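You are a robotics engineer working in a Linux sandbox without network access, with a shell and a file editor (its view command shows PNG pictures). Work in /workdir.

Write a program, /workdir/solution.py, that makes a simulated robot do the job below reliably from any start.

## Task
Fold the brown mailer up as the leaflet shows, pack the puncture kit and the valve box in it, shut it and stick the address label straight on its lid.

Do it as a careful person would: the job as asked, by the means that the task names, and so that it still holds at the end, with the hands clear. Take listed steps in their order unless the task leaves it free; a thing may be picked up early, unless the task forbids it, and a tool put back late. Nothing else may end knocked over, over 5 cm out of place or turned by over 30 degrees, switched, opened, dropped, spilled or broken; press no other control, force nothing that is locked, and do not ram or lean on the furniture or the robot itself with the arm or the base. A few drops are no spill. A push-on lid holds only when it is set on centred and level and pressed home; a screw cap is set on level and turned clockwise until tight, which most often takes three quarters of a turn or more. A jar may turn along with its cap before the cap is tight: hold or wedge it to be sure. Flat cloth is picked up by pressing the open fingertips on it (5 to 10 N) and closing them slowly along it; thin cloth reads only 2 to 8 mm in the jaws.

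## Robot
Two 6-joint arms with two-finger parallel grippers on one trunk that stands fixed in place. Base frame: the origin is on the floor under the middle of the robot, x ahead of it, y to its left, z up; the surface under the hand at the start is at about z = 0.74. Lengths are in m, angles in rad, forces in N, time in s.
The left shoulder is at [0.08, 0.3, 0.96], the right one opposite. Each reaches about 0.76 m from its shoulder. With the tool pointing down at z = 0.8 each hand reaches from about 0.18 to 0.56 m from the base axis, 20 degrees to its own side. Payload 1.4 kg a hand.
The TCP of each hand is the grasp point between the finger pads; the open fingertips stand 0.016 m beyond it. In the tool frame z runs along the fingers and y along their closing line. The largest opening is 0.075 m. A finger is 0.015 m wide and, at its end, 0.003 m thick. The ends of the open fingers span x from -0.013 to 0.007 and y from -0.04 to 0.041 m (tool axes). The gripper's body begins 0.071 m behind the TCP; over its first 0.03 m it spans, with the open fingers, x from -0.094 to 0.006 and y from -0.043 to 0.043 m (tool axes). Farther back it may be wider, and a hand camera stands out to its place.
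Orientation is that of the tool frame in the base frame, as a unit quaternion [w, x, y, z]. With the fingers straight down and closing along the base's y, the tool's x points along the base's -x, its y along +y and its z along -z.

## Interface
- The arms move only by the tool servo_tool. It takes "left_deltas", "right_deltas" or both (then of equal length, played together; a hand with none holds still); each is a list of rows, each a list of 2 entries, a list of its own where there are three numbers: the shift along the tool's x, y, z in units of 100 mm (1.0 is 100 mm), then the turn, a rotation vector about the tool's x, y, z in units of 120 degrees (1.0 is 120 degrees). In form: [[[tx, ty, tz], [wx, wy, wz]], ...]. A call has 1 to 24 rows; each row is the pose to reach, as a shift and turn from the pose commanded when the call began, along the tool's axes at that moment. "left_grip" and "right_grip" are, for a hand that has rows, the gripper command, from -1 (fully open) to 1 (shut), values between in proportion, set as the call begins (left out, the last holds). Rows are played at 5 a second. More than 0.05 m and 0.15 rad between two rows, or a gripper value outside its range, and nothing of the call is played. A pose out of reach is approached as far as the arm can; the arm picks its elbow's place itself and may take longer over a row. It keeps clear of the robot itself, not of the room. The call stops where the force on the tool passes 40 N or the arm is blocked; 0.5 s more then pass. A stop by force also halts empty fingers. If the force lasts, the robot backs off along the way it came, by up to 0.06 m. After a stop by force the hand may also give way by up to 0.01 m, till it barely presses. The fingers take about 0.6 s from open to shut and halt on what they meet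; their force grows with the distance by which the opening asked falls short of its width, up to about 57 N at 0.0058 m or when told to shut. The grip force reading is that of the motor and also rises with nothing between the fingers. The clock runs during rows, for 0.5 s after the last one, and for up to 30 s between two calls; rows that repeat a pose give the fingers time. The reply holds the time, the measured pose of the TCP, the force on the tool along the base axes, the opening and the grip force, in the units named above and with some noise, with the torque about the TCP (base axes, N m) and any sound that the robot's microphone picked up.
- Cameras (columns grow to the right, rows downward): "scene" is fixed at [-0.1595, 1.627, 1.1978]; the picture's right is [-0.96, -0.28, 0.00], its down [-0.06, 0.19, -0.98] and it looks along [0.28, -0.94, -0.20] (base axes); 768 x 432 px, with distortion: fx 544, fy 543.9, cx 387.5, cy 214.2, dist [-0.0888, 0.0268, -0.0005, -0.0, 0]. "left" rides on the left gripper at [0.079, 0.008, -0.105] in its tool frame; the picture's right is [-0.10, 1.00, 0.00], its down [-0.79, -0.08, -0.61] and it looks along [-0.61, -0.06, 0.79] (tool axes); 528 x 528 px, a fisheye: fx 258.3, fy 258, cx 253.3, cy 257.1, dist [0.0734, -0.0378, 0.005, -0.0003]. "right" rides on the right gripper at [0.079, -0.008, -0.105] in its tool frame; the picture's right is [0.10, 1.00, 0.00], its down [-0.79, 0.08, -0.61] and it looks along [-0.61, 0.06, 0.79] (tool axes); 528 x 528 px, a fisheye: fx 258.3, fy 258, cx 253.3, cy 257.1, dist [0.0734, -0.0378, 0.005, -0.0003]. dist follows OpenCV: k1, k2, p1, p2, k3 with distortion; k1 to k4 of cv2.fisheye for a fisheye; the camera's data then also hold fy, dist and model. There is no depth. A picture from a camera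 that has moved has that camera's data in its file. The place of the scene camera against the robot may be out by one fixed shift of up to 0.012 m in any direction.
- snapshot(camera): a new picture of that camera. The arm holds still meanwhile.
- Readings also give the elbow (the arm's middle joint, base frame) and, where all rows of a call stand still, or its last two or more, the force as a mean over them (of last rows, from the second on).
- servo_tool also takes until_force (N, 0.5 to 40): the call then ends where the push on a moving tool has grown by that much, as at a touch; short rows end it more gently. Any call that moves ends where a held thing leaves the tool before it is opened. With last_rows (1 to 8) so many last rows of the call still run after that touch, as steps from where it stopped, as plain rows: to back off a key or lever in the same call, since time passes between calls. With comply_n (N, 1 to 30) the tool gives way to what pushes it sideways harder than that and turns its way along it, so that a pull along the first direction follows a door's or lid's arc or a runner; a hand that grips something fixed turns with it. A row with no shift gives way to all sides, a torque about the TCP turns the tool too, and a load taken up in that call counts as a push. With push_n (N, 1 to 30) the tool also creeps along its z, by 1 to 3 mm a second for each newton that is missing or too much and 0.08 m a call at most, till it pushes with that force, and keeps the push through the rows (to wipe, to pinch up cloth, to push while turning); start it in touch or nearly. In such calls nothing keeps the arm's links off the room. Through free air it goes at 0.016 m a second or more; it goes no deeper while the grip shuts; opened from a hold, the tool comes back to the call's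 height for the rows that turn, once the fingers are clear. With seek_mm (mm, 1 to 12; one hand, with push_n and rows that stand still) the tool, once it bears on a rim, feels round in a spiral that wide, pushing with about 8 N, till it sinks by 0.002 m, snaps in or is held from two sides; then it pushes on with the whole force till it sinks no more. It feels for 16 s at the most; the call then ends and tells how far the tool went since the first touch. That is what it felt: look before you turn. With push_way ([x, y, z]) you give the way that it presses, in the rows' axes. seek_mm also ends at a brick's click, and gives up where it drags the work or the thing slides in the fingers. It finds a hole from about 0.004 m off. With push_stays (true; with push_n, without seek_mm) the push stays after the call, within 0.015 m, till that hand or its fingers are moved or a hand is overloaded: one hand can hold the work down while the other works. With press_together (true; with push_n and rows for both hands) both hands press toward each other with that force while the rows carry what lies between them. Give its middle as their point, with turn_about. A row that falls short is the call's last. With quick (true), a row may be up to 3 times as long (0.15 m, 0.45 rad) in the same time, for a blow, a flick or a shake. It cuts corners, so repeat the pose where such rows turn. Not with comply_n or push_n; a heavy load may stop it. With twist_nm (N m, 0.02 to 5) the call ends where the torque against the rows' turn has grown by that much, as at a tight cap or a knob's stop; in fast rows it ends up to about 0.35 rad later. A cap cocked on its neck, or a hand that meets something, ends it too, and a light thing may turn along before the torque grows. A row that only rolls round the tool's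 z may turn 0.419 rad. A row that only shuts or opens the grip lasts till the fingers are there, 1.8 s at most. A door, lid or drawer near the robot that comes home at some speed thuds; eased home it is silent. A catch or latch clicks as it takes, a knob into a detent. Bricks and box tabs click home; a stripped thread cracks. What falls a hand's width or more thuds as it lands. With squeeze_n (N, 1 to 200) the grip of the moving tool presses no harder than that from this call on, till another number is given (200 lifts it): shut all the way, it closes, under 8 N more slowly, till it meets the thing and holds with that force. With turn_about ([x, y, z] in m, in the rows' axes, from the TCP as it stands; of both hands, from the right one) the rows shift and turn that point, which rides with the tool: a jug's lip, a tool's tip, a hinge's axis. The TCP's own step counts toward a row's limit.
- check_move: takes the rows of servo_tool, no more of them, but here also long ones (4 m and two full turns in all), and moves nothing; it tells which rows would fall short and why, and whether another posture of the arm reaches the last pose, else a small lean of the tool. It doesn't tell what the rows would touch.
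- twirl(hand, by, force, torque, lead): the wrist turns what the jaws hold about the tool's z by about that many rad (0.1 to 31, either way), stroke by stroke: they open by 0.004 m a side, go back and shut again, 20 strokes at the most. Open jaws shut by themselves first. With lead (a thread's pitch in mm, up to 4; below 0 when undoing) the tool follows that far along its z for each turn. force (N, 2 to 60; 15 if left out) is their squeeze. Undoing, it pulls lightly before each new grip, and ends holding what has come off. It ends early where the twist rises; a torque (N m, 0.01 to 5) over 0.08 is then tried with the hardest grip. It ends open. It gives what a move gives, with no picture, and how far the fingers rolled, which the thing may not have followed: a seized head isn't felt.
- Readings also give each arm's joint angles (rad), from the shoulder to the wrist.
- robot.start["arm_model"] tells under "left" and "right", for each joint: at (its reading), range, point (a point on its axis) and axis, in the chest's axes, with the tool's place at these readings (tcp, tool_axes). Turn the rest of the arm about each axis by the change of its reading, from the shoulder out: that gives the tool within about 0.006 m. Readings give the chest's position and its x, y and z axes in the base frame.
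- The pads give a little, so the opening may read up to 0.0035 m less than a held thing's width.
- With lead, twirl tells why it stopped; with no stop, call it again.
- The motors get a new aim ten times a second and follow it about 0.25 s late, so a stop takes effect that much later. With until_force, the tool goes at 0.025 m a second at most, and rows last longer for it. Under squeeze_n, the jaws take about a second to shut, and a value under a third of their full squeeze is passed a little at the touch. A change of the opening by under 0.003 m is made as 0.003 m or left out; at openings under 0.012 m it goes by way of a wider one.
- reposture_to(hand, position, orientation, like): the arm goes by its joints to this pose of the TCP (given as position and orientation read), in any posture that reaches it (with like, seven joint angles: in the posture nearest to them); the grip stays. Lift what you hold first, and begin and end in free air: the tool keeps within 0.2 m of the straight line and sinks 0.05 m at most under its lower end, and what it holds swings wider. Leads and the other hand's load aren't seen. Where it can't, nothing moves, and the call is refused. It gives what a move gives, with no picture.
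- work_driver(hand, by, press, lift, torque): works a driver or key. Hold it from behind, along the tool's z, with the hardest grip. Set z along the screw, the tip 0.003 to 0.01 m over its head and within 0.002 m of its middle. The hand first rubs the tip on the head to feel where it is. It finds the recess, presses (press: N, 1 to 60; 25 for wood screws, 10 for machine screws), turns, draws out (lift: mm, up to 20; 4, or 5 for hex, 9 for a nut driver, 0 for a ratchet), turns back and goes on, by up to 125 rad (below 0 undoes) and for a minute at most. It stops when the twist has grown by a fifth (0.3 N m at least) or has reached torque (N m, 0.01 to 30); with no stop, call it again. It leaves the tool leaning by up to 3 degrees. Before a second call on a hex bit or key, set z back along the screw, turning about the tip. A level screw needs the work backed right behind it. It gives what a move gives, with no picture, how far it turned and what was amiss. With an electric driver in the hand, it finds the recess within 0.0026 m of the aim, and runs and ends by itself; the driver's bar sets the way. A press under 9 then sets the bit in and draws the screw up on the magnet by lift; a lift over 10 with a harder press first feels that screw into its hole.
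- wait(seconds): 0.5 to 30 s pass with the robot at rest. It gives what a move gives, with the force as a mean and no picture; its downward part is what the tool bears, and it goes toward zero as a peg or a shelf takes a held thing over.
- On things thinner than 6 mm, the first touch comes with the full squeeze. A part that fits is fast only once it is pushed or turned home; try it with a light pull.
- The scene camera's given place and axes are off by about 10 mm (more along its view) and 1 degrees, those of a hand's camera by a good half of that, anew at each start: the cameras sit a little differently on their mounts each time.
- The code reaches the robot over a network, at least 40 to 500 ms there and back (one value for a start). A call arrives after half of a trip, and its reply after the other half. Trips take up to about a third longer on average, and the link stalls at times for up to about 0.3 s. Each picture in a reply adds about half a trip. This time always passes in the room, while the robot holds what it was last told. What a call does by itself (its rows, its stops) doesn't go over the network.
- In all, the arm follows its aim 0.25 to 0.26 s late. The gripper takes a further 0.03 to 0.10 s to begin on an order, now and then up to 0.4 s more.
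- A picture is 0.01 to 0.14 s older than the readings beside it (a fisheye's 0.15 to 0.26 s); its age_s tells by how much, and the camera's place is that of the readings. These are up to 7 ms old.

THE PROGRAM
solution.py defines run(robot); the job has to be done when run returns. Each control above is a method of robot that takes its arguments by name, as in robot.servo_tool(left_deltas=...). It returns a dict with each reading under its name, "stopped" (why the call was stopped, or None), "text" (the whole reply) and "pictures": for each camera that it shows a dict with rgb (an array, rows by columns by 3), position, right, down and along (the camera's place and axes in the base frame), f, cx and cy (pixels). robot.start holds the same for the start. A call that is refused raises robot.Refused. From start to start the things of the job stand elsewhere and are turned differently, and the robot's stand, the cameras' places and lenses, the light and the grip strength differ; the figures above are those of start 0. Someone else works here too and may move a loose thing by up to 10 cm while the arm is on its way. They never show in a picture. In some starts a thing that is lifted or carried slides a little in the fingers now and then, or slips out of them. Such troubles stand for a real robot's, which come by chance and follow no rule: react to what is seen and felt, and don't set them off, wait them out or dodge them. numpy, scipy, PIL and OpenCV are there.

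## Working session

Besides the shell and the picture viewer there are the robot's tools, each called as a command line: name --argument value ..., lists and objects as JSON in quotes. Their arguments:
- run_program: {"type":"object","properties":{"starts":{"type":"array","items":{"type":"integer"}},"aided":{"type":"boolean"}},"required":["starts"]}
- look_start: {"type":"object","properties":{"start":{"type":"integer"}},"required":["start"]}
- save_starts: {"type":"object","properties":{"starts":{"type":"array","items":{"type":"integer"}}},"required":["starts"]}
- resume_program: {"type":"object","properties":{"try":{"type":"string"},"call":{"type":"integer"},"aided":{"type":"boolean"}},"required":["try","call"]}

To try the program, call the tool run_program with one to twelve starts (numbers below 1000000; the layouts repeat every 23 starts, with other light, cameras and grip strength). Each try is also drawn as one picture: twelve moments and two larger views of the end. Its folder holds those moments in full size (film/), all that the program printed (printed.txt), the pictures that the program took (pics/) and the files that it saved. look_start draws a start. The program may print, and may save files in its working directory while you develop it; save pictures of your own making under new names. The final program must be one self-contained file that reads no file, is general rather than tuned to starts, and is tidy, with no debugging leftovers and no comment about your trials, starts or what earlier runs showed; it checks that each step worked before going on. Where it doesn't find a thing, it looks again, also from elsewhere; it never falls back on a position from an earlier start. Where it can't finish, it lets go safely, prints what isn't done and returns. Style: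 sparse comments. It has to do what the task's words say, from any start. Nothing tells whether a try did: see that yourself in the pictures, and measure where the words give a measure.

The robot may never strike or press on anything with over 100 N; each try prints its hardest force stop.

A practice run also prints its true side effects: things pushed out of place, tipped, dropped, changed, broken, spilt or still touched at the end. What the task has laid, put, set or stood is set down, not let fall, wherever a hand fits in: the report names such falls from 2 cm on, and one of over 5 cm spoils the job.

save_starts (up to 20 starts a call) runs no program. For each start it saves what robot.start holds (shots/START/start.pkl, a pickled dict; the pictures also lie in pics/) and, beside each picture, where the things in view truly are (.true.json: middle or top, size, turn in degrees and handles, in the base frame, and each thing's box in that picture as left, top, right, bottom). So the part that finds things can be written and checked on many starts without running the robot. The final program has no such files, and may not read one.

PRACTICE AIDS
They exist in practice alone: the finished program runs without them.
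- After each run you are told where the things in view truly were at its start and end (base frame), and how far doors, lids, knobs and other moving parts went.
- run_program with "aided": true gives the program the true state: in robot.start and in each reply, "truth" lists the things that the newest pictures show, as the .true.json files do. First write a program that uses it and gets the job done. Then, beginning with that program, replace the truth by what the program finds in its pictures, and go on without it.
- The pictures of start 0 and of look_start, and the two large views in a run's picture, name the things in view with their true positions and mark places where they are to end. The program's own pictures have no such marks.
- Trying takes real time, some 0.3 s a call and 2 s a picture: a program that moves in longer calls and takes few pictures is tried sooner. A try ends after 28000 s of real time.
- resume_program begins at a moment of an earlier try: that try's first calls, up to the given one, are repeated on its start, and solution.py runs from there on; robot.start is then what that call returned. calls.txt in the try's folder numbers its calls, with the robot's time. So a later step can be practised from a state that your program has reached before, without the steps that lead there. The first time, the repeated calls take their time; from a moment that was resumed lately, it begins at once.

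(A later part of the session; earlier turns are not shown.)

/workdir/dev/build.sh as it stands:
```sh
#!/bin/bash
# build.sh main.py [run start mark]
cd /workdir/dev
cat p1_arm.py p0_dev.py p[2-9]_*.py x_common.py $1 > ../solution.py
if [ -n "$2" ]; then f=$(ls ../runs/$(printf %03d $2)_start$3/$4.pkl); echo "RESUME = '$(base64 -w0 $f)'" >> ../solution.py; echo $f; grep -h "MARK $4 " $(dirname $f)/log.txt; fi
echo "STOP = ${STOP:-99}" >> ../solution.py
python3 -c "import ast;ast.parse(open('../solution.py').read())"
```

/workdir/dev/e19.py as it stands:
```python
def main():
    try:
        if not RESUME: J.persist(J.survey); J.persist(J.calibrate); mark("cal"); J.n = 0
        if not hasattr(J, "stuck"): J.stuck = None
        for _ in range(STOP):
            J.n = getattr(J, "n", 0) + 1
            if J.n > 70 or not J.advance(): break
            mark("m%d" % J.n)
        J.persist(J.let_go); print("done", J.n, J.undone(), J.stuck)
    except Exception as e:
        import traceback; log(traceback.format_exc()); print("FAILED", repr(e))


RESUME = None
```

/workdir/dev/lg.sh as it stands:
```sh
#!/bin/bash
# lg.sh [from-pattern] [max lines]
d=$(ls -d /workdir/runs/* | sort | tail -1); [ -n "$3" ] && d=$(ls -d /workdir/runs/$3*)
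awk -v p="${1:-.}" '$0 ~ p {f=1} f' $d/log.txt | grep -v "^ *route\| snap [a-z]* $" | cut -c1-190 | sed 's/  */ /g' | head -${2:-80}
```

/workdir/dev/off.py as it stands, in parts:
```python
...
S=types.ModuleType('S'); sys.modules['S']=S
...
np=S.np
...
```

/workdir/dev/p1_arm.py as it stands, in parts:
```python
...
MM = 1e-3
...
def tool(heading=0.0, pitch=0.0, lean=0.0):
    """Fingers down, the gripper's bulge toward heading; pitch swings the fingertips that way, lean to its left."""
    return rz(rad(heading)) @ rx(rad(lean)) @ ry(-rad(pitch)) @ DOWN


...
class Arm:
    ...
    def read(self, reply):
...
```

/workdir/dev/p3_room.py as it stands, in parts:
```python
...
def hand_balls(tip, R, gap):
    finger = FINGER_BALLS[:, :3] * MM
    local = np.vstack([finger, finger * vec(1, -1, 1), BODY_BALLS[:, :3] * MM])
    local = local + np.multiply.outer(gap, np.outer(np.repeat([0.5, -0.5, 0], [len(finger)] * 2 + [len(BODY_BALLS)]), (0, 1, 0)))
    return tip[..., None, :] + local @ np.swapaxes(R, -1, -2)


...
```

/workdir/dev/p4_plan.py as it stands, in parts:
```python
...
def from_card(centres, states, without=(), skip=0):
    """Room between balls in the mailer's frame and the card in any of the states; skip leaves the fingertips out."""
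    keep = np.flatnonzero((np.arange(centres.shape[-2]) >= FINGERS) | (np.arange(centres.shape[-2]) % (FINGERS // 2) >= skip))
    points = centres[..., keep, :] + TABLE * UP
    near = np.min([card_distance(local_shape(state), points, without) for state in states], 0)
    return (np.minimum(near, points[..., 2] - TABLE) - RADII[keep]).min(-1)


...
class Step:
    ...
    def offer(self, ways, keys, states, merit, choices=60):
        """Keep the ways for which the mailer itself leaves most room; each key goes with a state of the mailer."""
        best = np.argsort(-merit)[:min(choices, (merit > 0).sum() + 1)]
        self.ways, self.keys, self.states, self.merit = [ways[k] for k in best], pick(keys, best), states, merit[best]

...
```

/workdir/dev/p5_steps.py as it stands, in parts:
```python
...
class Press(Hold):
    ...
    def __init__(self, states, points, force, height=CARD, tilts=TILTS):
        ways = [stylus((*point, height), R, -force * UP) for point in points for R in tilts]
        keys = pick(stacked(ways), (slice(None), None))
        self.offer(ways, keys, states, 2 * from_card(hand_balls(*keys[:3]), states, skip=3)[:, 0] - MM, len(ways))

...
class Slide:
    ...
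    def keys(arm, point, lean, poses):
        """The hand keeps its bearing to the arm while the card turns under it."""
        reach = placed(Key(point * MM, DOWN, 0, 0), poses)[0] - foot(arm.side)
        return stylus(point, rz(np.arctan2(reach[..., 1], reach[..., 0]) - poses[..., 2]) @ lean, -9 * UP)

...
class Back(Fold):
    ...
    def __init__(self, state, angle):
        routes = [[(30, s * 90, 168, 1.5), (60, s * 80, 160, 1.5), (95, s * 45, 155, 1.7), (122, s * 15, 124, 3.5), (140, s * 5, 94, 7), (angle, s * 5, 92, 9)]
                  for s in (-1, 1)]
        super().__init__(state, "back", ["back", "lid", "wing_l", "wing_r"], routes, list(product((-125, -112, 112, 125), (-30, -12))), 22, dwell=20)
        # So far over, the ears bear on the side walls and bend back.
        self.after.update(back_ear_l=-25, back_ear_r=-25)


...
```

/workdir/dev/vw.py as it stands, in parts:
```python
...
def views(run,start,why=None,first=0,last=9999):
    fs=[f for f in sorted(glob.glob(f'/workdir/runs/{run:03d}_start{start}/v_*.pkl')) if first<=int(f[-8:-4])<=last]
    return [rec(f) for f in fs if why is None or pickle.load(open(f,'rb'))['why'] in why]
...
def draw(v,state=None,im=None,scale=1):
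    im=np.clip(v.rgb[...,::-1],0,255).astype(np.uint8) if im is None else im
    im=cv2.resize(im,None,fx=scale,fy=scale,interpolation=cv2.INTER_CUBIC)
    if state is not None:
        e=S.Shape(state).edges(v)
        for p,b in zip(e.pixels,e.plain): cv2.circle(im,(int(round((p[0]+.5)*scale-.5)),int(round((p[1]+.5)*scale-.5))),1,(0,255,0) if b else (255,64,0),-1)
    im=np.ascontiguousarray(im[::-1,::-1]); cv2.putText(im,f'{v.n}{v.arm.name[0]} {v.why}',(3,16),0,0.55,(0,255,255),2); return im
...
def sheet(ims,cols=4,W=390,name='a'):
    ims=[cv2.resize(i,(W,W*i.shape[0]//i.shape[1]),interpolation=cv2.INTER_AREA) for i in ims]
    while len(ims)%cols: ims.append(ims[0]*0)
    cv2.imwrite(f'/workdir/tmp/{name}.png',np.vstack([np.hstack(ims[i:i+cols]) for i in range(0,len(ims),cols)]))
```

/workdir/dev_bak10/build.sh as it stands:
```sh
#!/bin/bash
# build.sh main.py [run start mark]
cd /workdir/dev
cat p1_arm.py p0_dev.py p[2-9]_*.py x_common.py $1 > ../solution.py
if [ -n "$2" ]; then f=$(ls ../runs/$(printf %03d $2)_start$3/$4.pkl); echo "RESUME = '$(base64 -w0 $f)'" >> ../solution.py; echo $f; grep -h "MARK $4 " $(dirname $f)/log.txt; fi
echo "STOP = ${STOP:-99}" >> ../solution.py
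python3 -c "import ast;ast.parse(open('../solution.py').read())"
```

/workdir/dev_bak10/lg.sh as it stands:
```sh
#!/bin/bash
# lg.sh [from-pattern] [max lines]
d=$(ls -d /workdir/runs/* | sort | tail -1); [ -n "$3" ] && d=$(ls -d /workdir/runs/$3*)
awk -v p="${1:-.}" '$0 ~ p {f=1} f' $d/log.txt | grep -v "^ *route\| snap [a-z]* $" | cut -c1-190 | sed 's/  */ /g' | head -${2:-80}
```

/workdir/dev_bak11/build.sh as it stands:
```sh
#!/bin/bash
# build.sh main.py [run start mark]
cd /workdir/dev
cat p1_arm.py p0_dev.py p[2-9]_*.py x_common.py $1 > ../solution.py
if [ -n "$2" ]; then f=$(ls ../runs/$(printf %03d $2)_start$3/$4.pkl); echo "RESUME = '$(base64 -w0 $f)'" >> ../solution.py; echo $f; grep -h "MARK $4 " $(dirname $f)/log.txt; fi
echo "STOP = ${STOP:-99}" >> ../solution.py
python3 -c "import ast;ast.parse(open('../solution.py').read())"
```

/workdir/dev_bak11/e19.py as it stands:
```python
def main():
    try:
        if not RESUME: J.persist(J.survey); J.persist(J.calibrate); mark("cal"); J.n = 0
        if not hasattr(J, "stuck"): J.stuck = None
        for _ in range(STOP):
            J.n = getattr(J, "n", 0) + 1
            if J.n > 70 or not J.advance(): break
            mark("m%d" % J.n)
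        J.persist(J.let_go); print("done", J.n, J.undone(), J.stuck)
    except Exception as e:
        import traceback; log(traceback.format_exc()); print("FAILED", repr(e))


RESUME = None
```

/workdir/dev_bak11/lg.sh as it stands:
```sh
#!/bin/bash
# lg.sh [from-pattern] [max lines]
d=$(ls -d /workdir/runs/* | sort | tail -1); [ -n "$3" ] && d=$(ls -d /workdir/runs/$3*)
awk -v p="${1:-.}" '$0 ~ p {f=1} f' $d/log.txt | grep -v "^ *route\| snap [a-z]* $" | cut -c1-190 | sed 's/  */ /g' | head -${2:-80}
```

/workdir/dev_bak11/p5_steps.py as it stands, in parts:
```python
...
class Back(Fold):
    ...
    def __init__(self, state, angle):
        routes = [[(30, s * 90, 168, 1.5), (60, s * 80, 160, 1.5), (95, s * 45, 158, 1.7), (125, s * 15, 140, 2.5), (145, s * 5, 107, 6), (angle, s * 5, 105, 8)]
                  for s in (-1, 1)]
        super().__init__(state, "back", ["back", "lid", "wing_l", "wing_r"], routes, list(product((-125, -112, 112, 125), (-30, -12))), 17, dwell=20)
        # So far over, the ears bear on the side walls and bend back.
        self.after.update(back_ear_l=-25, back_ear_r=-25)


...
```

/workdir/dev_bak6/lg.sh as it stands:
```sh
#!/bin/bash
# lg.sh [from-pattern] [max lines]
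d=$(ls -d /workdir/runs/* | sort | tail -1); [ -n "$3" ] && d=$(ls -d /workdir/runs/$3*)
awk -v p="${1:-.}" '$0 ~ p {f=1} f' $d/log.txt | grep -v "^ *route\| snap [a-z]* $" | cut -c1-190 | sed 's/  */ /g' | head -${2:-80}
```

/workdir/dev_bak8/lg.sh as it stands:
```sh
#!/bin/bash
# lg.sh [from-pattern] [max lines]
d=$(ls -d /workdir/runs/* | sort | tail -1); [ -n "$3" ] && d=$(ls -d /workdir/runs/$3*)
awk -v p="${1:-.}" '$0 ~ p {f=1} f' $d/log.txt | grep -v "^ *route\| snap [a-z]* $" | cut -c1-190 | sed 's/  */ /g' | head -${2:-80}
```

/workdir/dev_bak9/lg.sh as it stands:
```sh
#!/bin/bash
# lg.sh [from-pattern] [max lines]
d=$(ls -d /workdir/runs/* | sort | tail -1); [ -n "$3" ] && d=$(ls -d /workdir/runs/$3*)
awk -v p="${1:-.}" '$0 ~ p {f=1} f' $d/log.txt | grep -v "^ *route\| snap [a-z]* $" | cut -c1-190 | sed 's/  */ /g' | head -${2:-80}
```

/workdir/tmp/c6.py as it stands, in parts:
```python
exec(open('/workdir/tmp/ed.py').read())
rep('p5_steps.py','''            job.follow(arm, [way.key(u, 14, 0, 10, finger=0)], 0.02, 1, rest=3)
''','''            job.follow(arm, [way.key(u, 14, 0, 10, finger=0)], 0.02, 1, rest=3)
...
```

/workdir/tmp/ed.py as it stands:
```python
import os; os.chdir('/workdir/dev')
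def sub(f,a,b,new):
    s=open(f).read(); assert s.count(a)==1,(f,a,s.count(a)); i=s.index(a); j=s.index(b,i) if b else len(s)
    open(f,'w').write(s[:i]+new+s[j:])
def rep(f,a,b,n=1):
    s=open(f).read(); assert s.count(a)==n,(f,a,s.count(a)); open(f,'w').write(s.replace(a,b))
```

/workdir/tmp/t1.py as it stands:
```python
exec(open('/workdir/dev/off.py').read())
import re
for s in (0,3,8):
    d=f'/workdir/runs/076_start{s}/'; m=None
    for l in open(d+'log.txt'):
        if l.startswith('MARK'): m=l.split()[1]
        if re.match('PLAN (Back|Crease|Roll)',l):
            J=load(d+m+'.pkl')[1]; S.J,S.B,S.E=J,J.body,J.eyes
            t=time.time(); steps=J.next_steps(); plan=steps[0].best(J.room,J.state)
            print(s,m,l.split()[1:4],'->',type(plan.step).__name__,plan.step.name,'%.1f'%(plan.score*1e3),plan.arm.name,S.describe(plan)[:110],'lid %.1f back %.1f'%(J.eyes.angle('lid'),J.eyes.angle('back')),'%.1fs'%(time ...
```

```bash
cd /workdir/dev; ./lg.sh PLAN 60 | cut -c1-170
```

```text
PLAN Back back 19.3 right 120/-20/45 90/-20/45 90/-20/45 90/-20/45 seat [-129. -8. 4.] (120, 20, -45)
162 r [370.4 304.8 230.6] e [-1.9 1.3 0.6] F [ 1. -2. -2.] g 0.0/39 
163 l [-130.4 -7.7 14.4] e [-1.4 0.1 -0.1] F [ 0. -0. 0.] g 0.0/35 
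 fit 0.89 [105] off [5.3 2.5] 0.1 {}
165 l [-130.2 -7.8 13.4] e [-1.2 0. -1.1] F [ 2. -1. -0.] g 0.0/35 
166 l [-132.2 -0. 12.5] e [-3.1 7.8 8. ] F [ 0. -3. 23.] g 0.0/35 w[ 3.5 -0.8 0.2] mailer=(371, 126, 742, -142, 0)
167 r [ 90.5 183.1 32.9] e [-2.3 2.1 1.6] F [ 3. -1. 2.] g 0.0/40 
168 r [ 91.2 181.8 31.5] e [-1.6 0.7 0.2] F [ 1. -0. 1.] g 0.0/40 
 fit 0.71 [144] off [5.3 3.1] -0.1 {}
170 r [ 92.5 181.3 30. ] e [-0.3 0.3 -1.3] F [-1. 1. -1.] g 0.0/39 
171 r [ 89.7 165.4 30.8] e [ 1.6 -1.4 -2.5] F [-0. 1. -2.] g 0.0/39 
172 r [ 81.5 138.2 67.1] e [-0.7 -4.2 1.4] F [-1. 2. -1.] g 0.0/39 wing_r=1 lid=1 back=53
 bear 1.5
173 r [ 68.6 104. 87. ] e [-1.2 1.7 -2.9] F [ 1. 2. -2.] g 0.0/39 mailer=(371, 126, 744, -142, 2) wing_r=2 outer_l=2 lid=3 back=67
 bear 0.7
174 r [49.2 73.6 94.5] e [-2.5 1.4 -1.1] F [1. 2. 0.] g 0.0/40 mailer=(370, 126, 742, -142, 0) outer_l=0 back=87
 bear 1.3
175 r [32.5 44.2 80.2] e [-0.1 -2. -0.8] F [2. 2. 3.] g 0.0/39 back=107
 bear 2.4
176 r [16.2 26.9 51.9] e [ 2.4 -7.1 -2.1] F [3. 2. 3.] g 0.0/40 back=131
 bear 3.4
177 r [ 6.3 22.2 42. ] e [ 1.3 -17.2 16.3] F [5. 1. 9.] g 0.0/39 w[-2.8 1.8 3.5] mailer=(370, 126, 741, -142, 0) back=140 lid=4 back_ear_l=-7 back_ear_r=-7
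 bear 5.4
178 r [ 3.4 19.1 38.5] e [ -1.6 -15.1 22.7] F [ 9. 5. 14.] g 0.0/39 w[-3.8 3.2 3.9] back=145 back_ear_l=-17 back_ear_r=-17
 bear 7.6
179 r [ 2.4 18.6 37.4] e [ -2.6 -15.6 21.7] F [ 7. 5. 14.] g 0.0/39 w[-4.1 3.3 3.8] back=148 back_ear_l=-25 back_ear_r=-25
 bear 9.8
181 r [ 68.9 101.2 89.8] e [-0.8 -1.1 -0.1] F [ 0. -1. -1.] g 0.0/40 mailer=(370, 126, 742, -142, 0) wing_r=1 back_ear_r=-35 back_ear_l=-35 lid=0 back=96
182 r [ 94.7 114.6 116.4] e [-1.6 -1.4 0. ] F [-3. -0. -0.] g 0.0/39 front=78
183 r [370. 304.4 230.2] e [-2.3 -0.1 0.2] F [-1. -0. -1.] g 0.0/39 
184 l [-141.1 -25.5 20.8] e [-0.1 1.2 -3.4] F [ 0. -0. -2.] g 0.0/36 mailer=(362, 148, 752, -143, 4) back=94
185 l [-78.2 -55.2 121.6] e [-0.8 0.7 -0.8] F [-2. 1. -0.] g 0.0/34 mailer=(446, 87, 828, -70, 85) outer_l=-2 back_ear_l=-24 back=80
187 l [ -48.1 -229.9 230.1] e [-2.2 1.8 0.1] F [-0. -0. -1.] g 0.0/35 mailer=(448, 88, 829, -70, 87) outer_l=-1 back_ear_l=-23
188 r [175.7 212.8 207. ] e [ 91.1 275.1 17.7] F [ 5. 0. -1.] g 0.0/39 w[-13.4 -9.6 -53. ] outer_r=1 back_ear_r=-22
189 r [ 83.7 -63.8 188.8] e [-0.9 -1.5 -0.4] F [ 3. 2. -1.] g 0.0/40 
 amiss {'back_ear_l', 'inner_l', 'lid', 'wing_l', 'outer_l'} 0.38106796116504854
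 amiss {'inner_l', 'wing_l', 'lid', 'outer_l'} 0.43342776203966005
 SEEN 0.43 [ 376.3 129.1 -142.1] {'back': 94, 'back_ear_r': -25, 'back_ear_l': -25} off [-71.7 41.1] -72.1 {'back': (94, 80), 'back_ear_r': (-25, -22)} clicks 0
192 r [ 79. -26.4 205.5] e [-0.8 -2.7 -3.5] F [-1. -1. -2.] g 0.0/39 
194 r [207. 241.8 225.9] e [-165.3 -62.7 -4.1] F [-1. 1. 0.] g 0.0/39 w[ 5.7 5.2 72.1] 
195 r [367.8 303.8 230.1] e [-4.5 -0.7 0.1] F [-1. 0. 1.] g 0.0/39 
196 l [-55. -8.6 165.9] e [-1.8 0.4 1. ] F [-1. 0. 0.] g 0.0/35 
 amiss {'wing_r', 'front_ear_l', 'tuck', 'front', 'front_ear_r', 'inner_r'} 0.5966767371601208
 amiss {'front', 'wing_r', 'front_ear_r', 'inner_r'} 0.6137339055793991
 SEEN 0.61 [509. 153. 110.1] {'front': 14, 'back': 87, 'tuck': 114, 'front_ear_r': -4, 'back_ear_r': -4, 'inner_r': 7, 'wing_r': -13, 'front_ear_l': -3, 'outer_l': -3} of
199 l [104.6 -24.4 133.4] e [ 1.6 0.1 -0.3] F [-1. 1. 1.] g 0.0/35 
201 l [258.3 158.2 230. ] e [ 0.5 -1.8 0. ] F [-0. -1. -1.] g 0.0/34 
202 r [-289.8 208.6 212. ] e [-185.5 109.3 -14.5] F [ 0. 3. -1.] g 0.0/40 w[ 34.2 4.2 -55.3] 
203 r [-104.3 98. 225.7] e [-0. -1.3 -0.8] F [-0. 3. -1.] g 0.0/39 
 amiss {'front_ear_r', 'lid', 'wing_r', 'front_ear_l', 'front', 'wing_l', 'inner_r'} 0.45814167433302666
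 amiss {'top_r', 'inner_l', 'front_ear_l', 'outer_r', 'front', 'inner_r', 'wing_r', 'front_ear_r'} 0.5915032679738562
 SEEN 0.59 [507.9 150.4 110.4] {'front': 88, 'back': 84, 'lid': 11, 'tuck': 113, 'front_ear_r': 55, 'back_ear_r': -3, 'inner_r': 83, 'wing_r': -13, 'outer_l': -4, 'wing_l
 box puncture kit 1.808920619780477
 box valve box 1.3826311706532242
MARK m7 205
206 r [-100.3 94.1 227. ] e [ 1.7 -2.7 0.3] F [0. 2. 0.] g 0.0/39 
207 r [-299.7 220. 212.3] e [ 76.7 -174.2 -17.7] F [-1. -3. 0.] g 0.0/40 w[-25.3 -6.2 60.3] 
208 r [-375. 391.8 230.8] e [ 1.5 -2.4 0.8] F [-1. -1. 1.] g 0.0/39 
```

```bash
cd /workdir/runs/077_start8; ls film pics | head -40; cat calls.txt | sed -n '160,190p' | tr '\n' ';'; cat > /workdir/tmp/t3.py <<'EOF'
exec(open('/workdir/dev/vw.py').read())
R=S.tool(120,20,-45); print('z',R[:,2].round(2),'x',R[:,0].round(2),'y',R[:,1].round(2))
import shutil
shutil.copy('/workdir/runs/076_start8/cal.pkl','/workdir/runs/077_start8/cal.pkl')
vs=views(77,8,None,160,190); print([(v.n,v.why) for v in vs])
sheet([draw(v) for v in vs[:3]],3,520)
EOF
python3 /workdir/tmp/t3.py
```

```text
film:
00_0s.png
01_25s.png
02_59s.png
03_92s.png
04_117s.png
05_160s.png
06_208s.png
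07_260s.png
08_326s.png
09_388s.png
10_493s.png
11_612s.png

pics:
196_scene.json
196_scene.png
199_left.json
199_left.png
205_right.json
205_right.png
223_left.json
223_left.png
228_right.json
228_right.png
229_scene.json
229_scene.png
231_right.json
231_right.png
235_left.json
235_left.png
236_scene.json
236_scene.png
238_left.json
238_left.png
242_right.json
242_right.png
243_scene.json
243_scene.png
160 399.1 s snapshot;161 400.5 s snapshot;162 410.6 s servo_tool;163 413.4 s servo_tool;164 413.7 s snapshot;165 415.2 s servo_tool;166 418.7 s servo_tool;167 423.3 s servo_tool;168 424.6 s servo_tool;169 424.9 s snapshot;170 426.4 s servo_tool;171 428.4 s servo_tool;172 431.3 s servo_tool;173 433.7 s servo_tool;174 435.9 s servo_tool;175 438.2 s servo_tool;176 440.4 s servo_tool;177 442.5 s servo_tool;178 444.1 s servo_tool;179 445.5 s servo_tool;180 466.3 s wait;181 470.6 s servo_tool;182 472.8 s servo_tool;183 477.5 s servo_tool;184 481.4 s servo_tool;185 487.8 s servo_tool;186 488.1 s snapshot;187 493.2 s servo_tool;188 497.5 s servo_tool;189 500.9 s servo_tool;190 501.2 s snapshot;z [ 0.4  0.6 -0.7] x [ 0.7 -0.7 -0.2] y [-0.6 -0.3 -0.7]
[(164, 'look'), (169, 'look'), (186, 'inspect'), (190, 'inspect')]
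```

View /workdir/tmp/a.png

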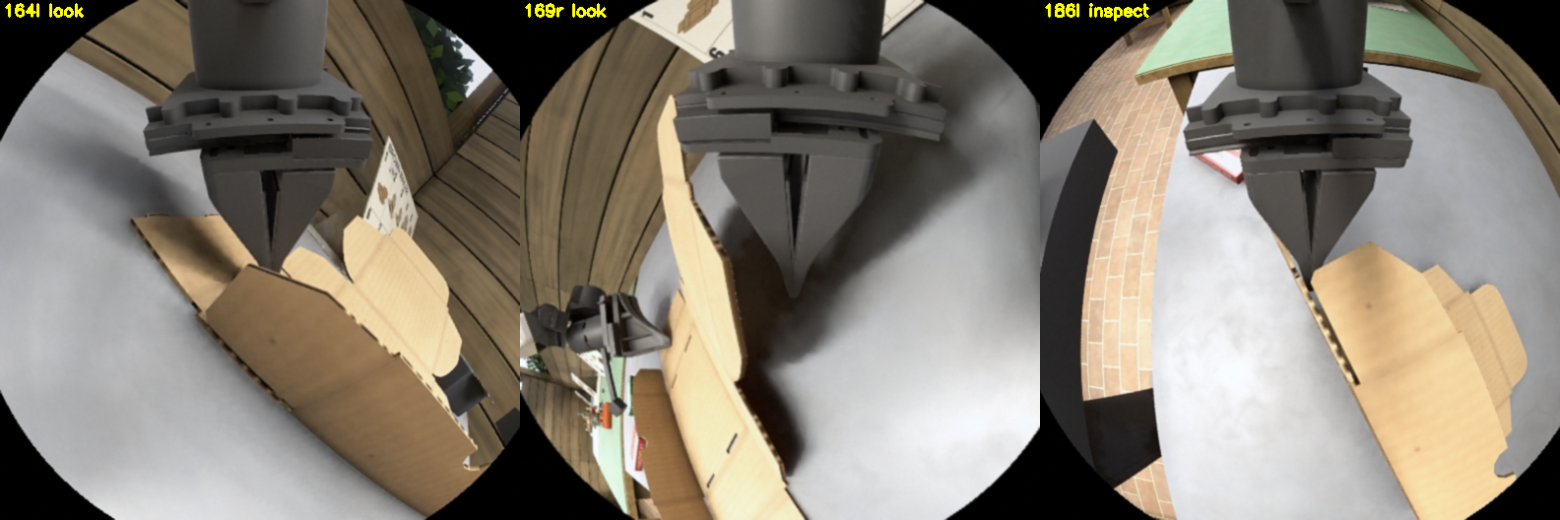

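```bash
cd /workdir/dev; cat > ../tmp/e1.py <<'EOF'
exec(open('/workdir/tmp/ed.py').read())
rep('p5_steps.py','(-30, -12))), 22, dwell=20)','(-30, -12))), 17, dwell=20)')
rep('p5_steps.py','''        self.offer(ways, keys, states, 2 * from_card(hand_balls(*keys[:3]), states, skip=3)[:, 0] - MM, len(ways))''',
'''        room = 2 * from_card(hand_balls(*keys[:3]), states, skip=3)[:, 0] - MM
        self.offer(ways, keys, states, np.minimum(room, 0.028 - 0.025 * (1 + keys.R[:, 0, 2, 2])), len(ways))''')
EOF
python3 ../tmp/e1.py; ./build.sh e19.py; python3 ../tmp/t1.py | grep "Back\|Crease" | cut -c1-170
```

```text
0 m8 ['Back', 'back', '11.9'] -> Back back 11.9 left 30/20/-45 30/20/-45 30/20/-45 30/20/-45 seat [125. -12.   3.] (60, 0, 30) lid -0.7 back 31.4 4.3s
0 m34 ['Crease', 'tuck', '27.7'] -> Crease tuck 18.1 right [(-20, 256), 1, -40] seat [-81. -35.  58.] (120, 0, -15) lid 4.6 back 89.9 0.4s
3 m10 ['Back', 'back', '17.3'] -> Back back 17.5 left 30/20/-45 30/20/-45 30/20/-45 30/20/-45 seat [-129.  -26.    4.] (120, 20, -45) lid -0.3 back 33.6 4.2s
3 m27 ['Crease', 'tuck', '13.7'] -> Crease tuck -0.9 right [(-20, 256), 1, -40] seat [-79. -40.  60.] (120, -20, -15) lid -1.1 back 89.5 0.4s
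8 m6 ['Back', 'back', '19.3'] -> Back back 19.3 right 120/-20/45 90/-20/45 90/-20/45 90/-20/45 seat [-126.   -6.    5.] (90, 20, -30) lid -0.8 back 34.4 3.9s
8 m26 ['Crease', 'tuck', '16.2'] -> Crease tuck 1.8 right [(-20, 256), 1, -40] seat [-79. -40.  60.] (120, -20, -15) lid 3.1 back 89.7 0.4s
```

```bash
cd /workdir/dev; ./build.sh e19.py; tail -3 ../solution.py | cut -c1-80; ls ../runs | tail -3
```

```text
RESUME = None
STOP = 99
076_start3
076_start8
077_start8
```

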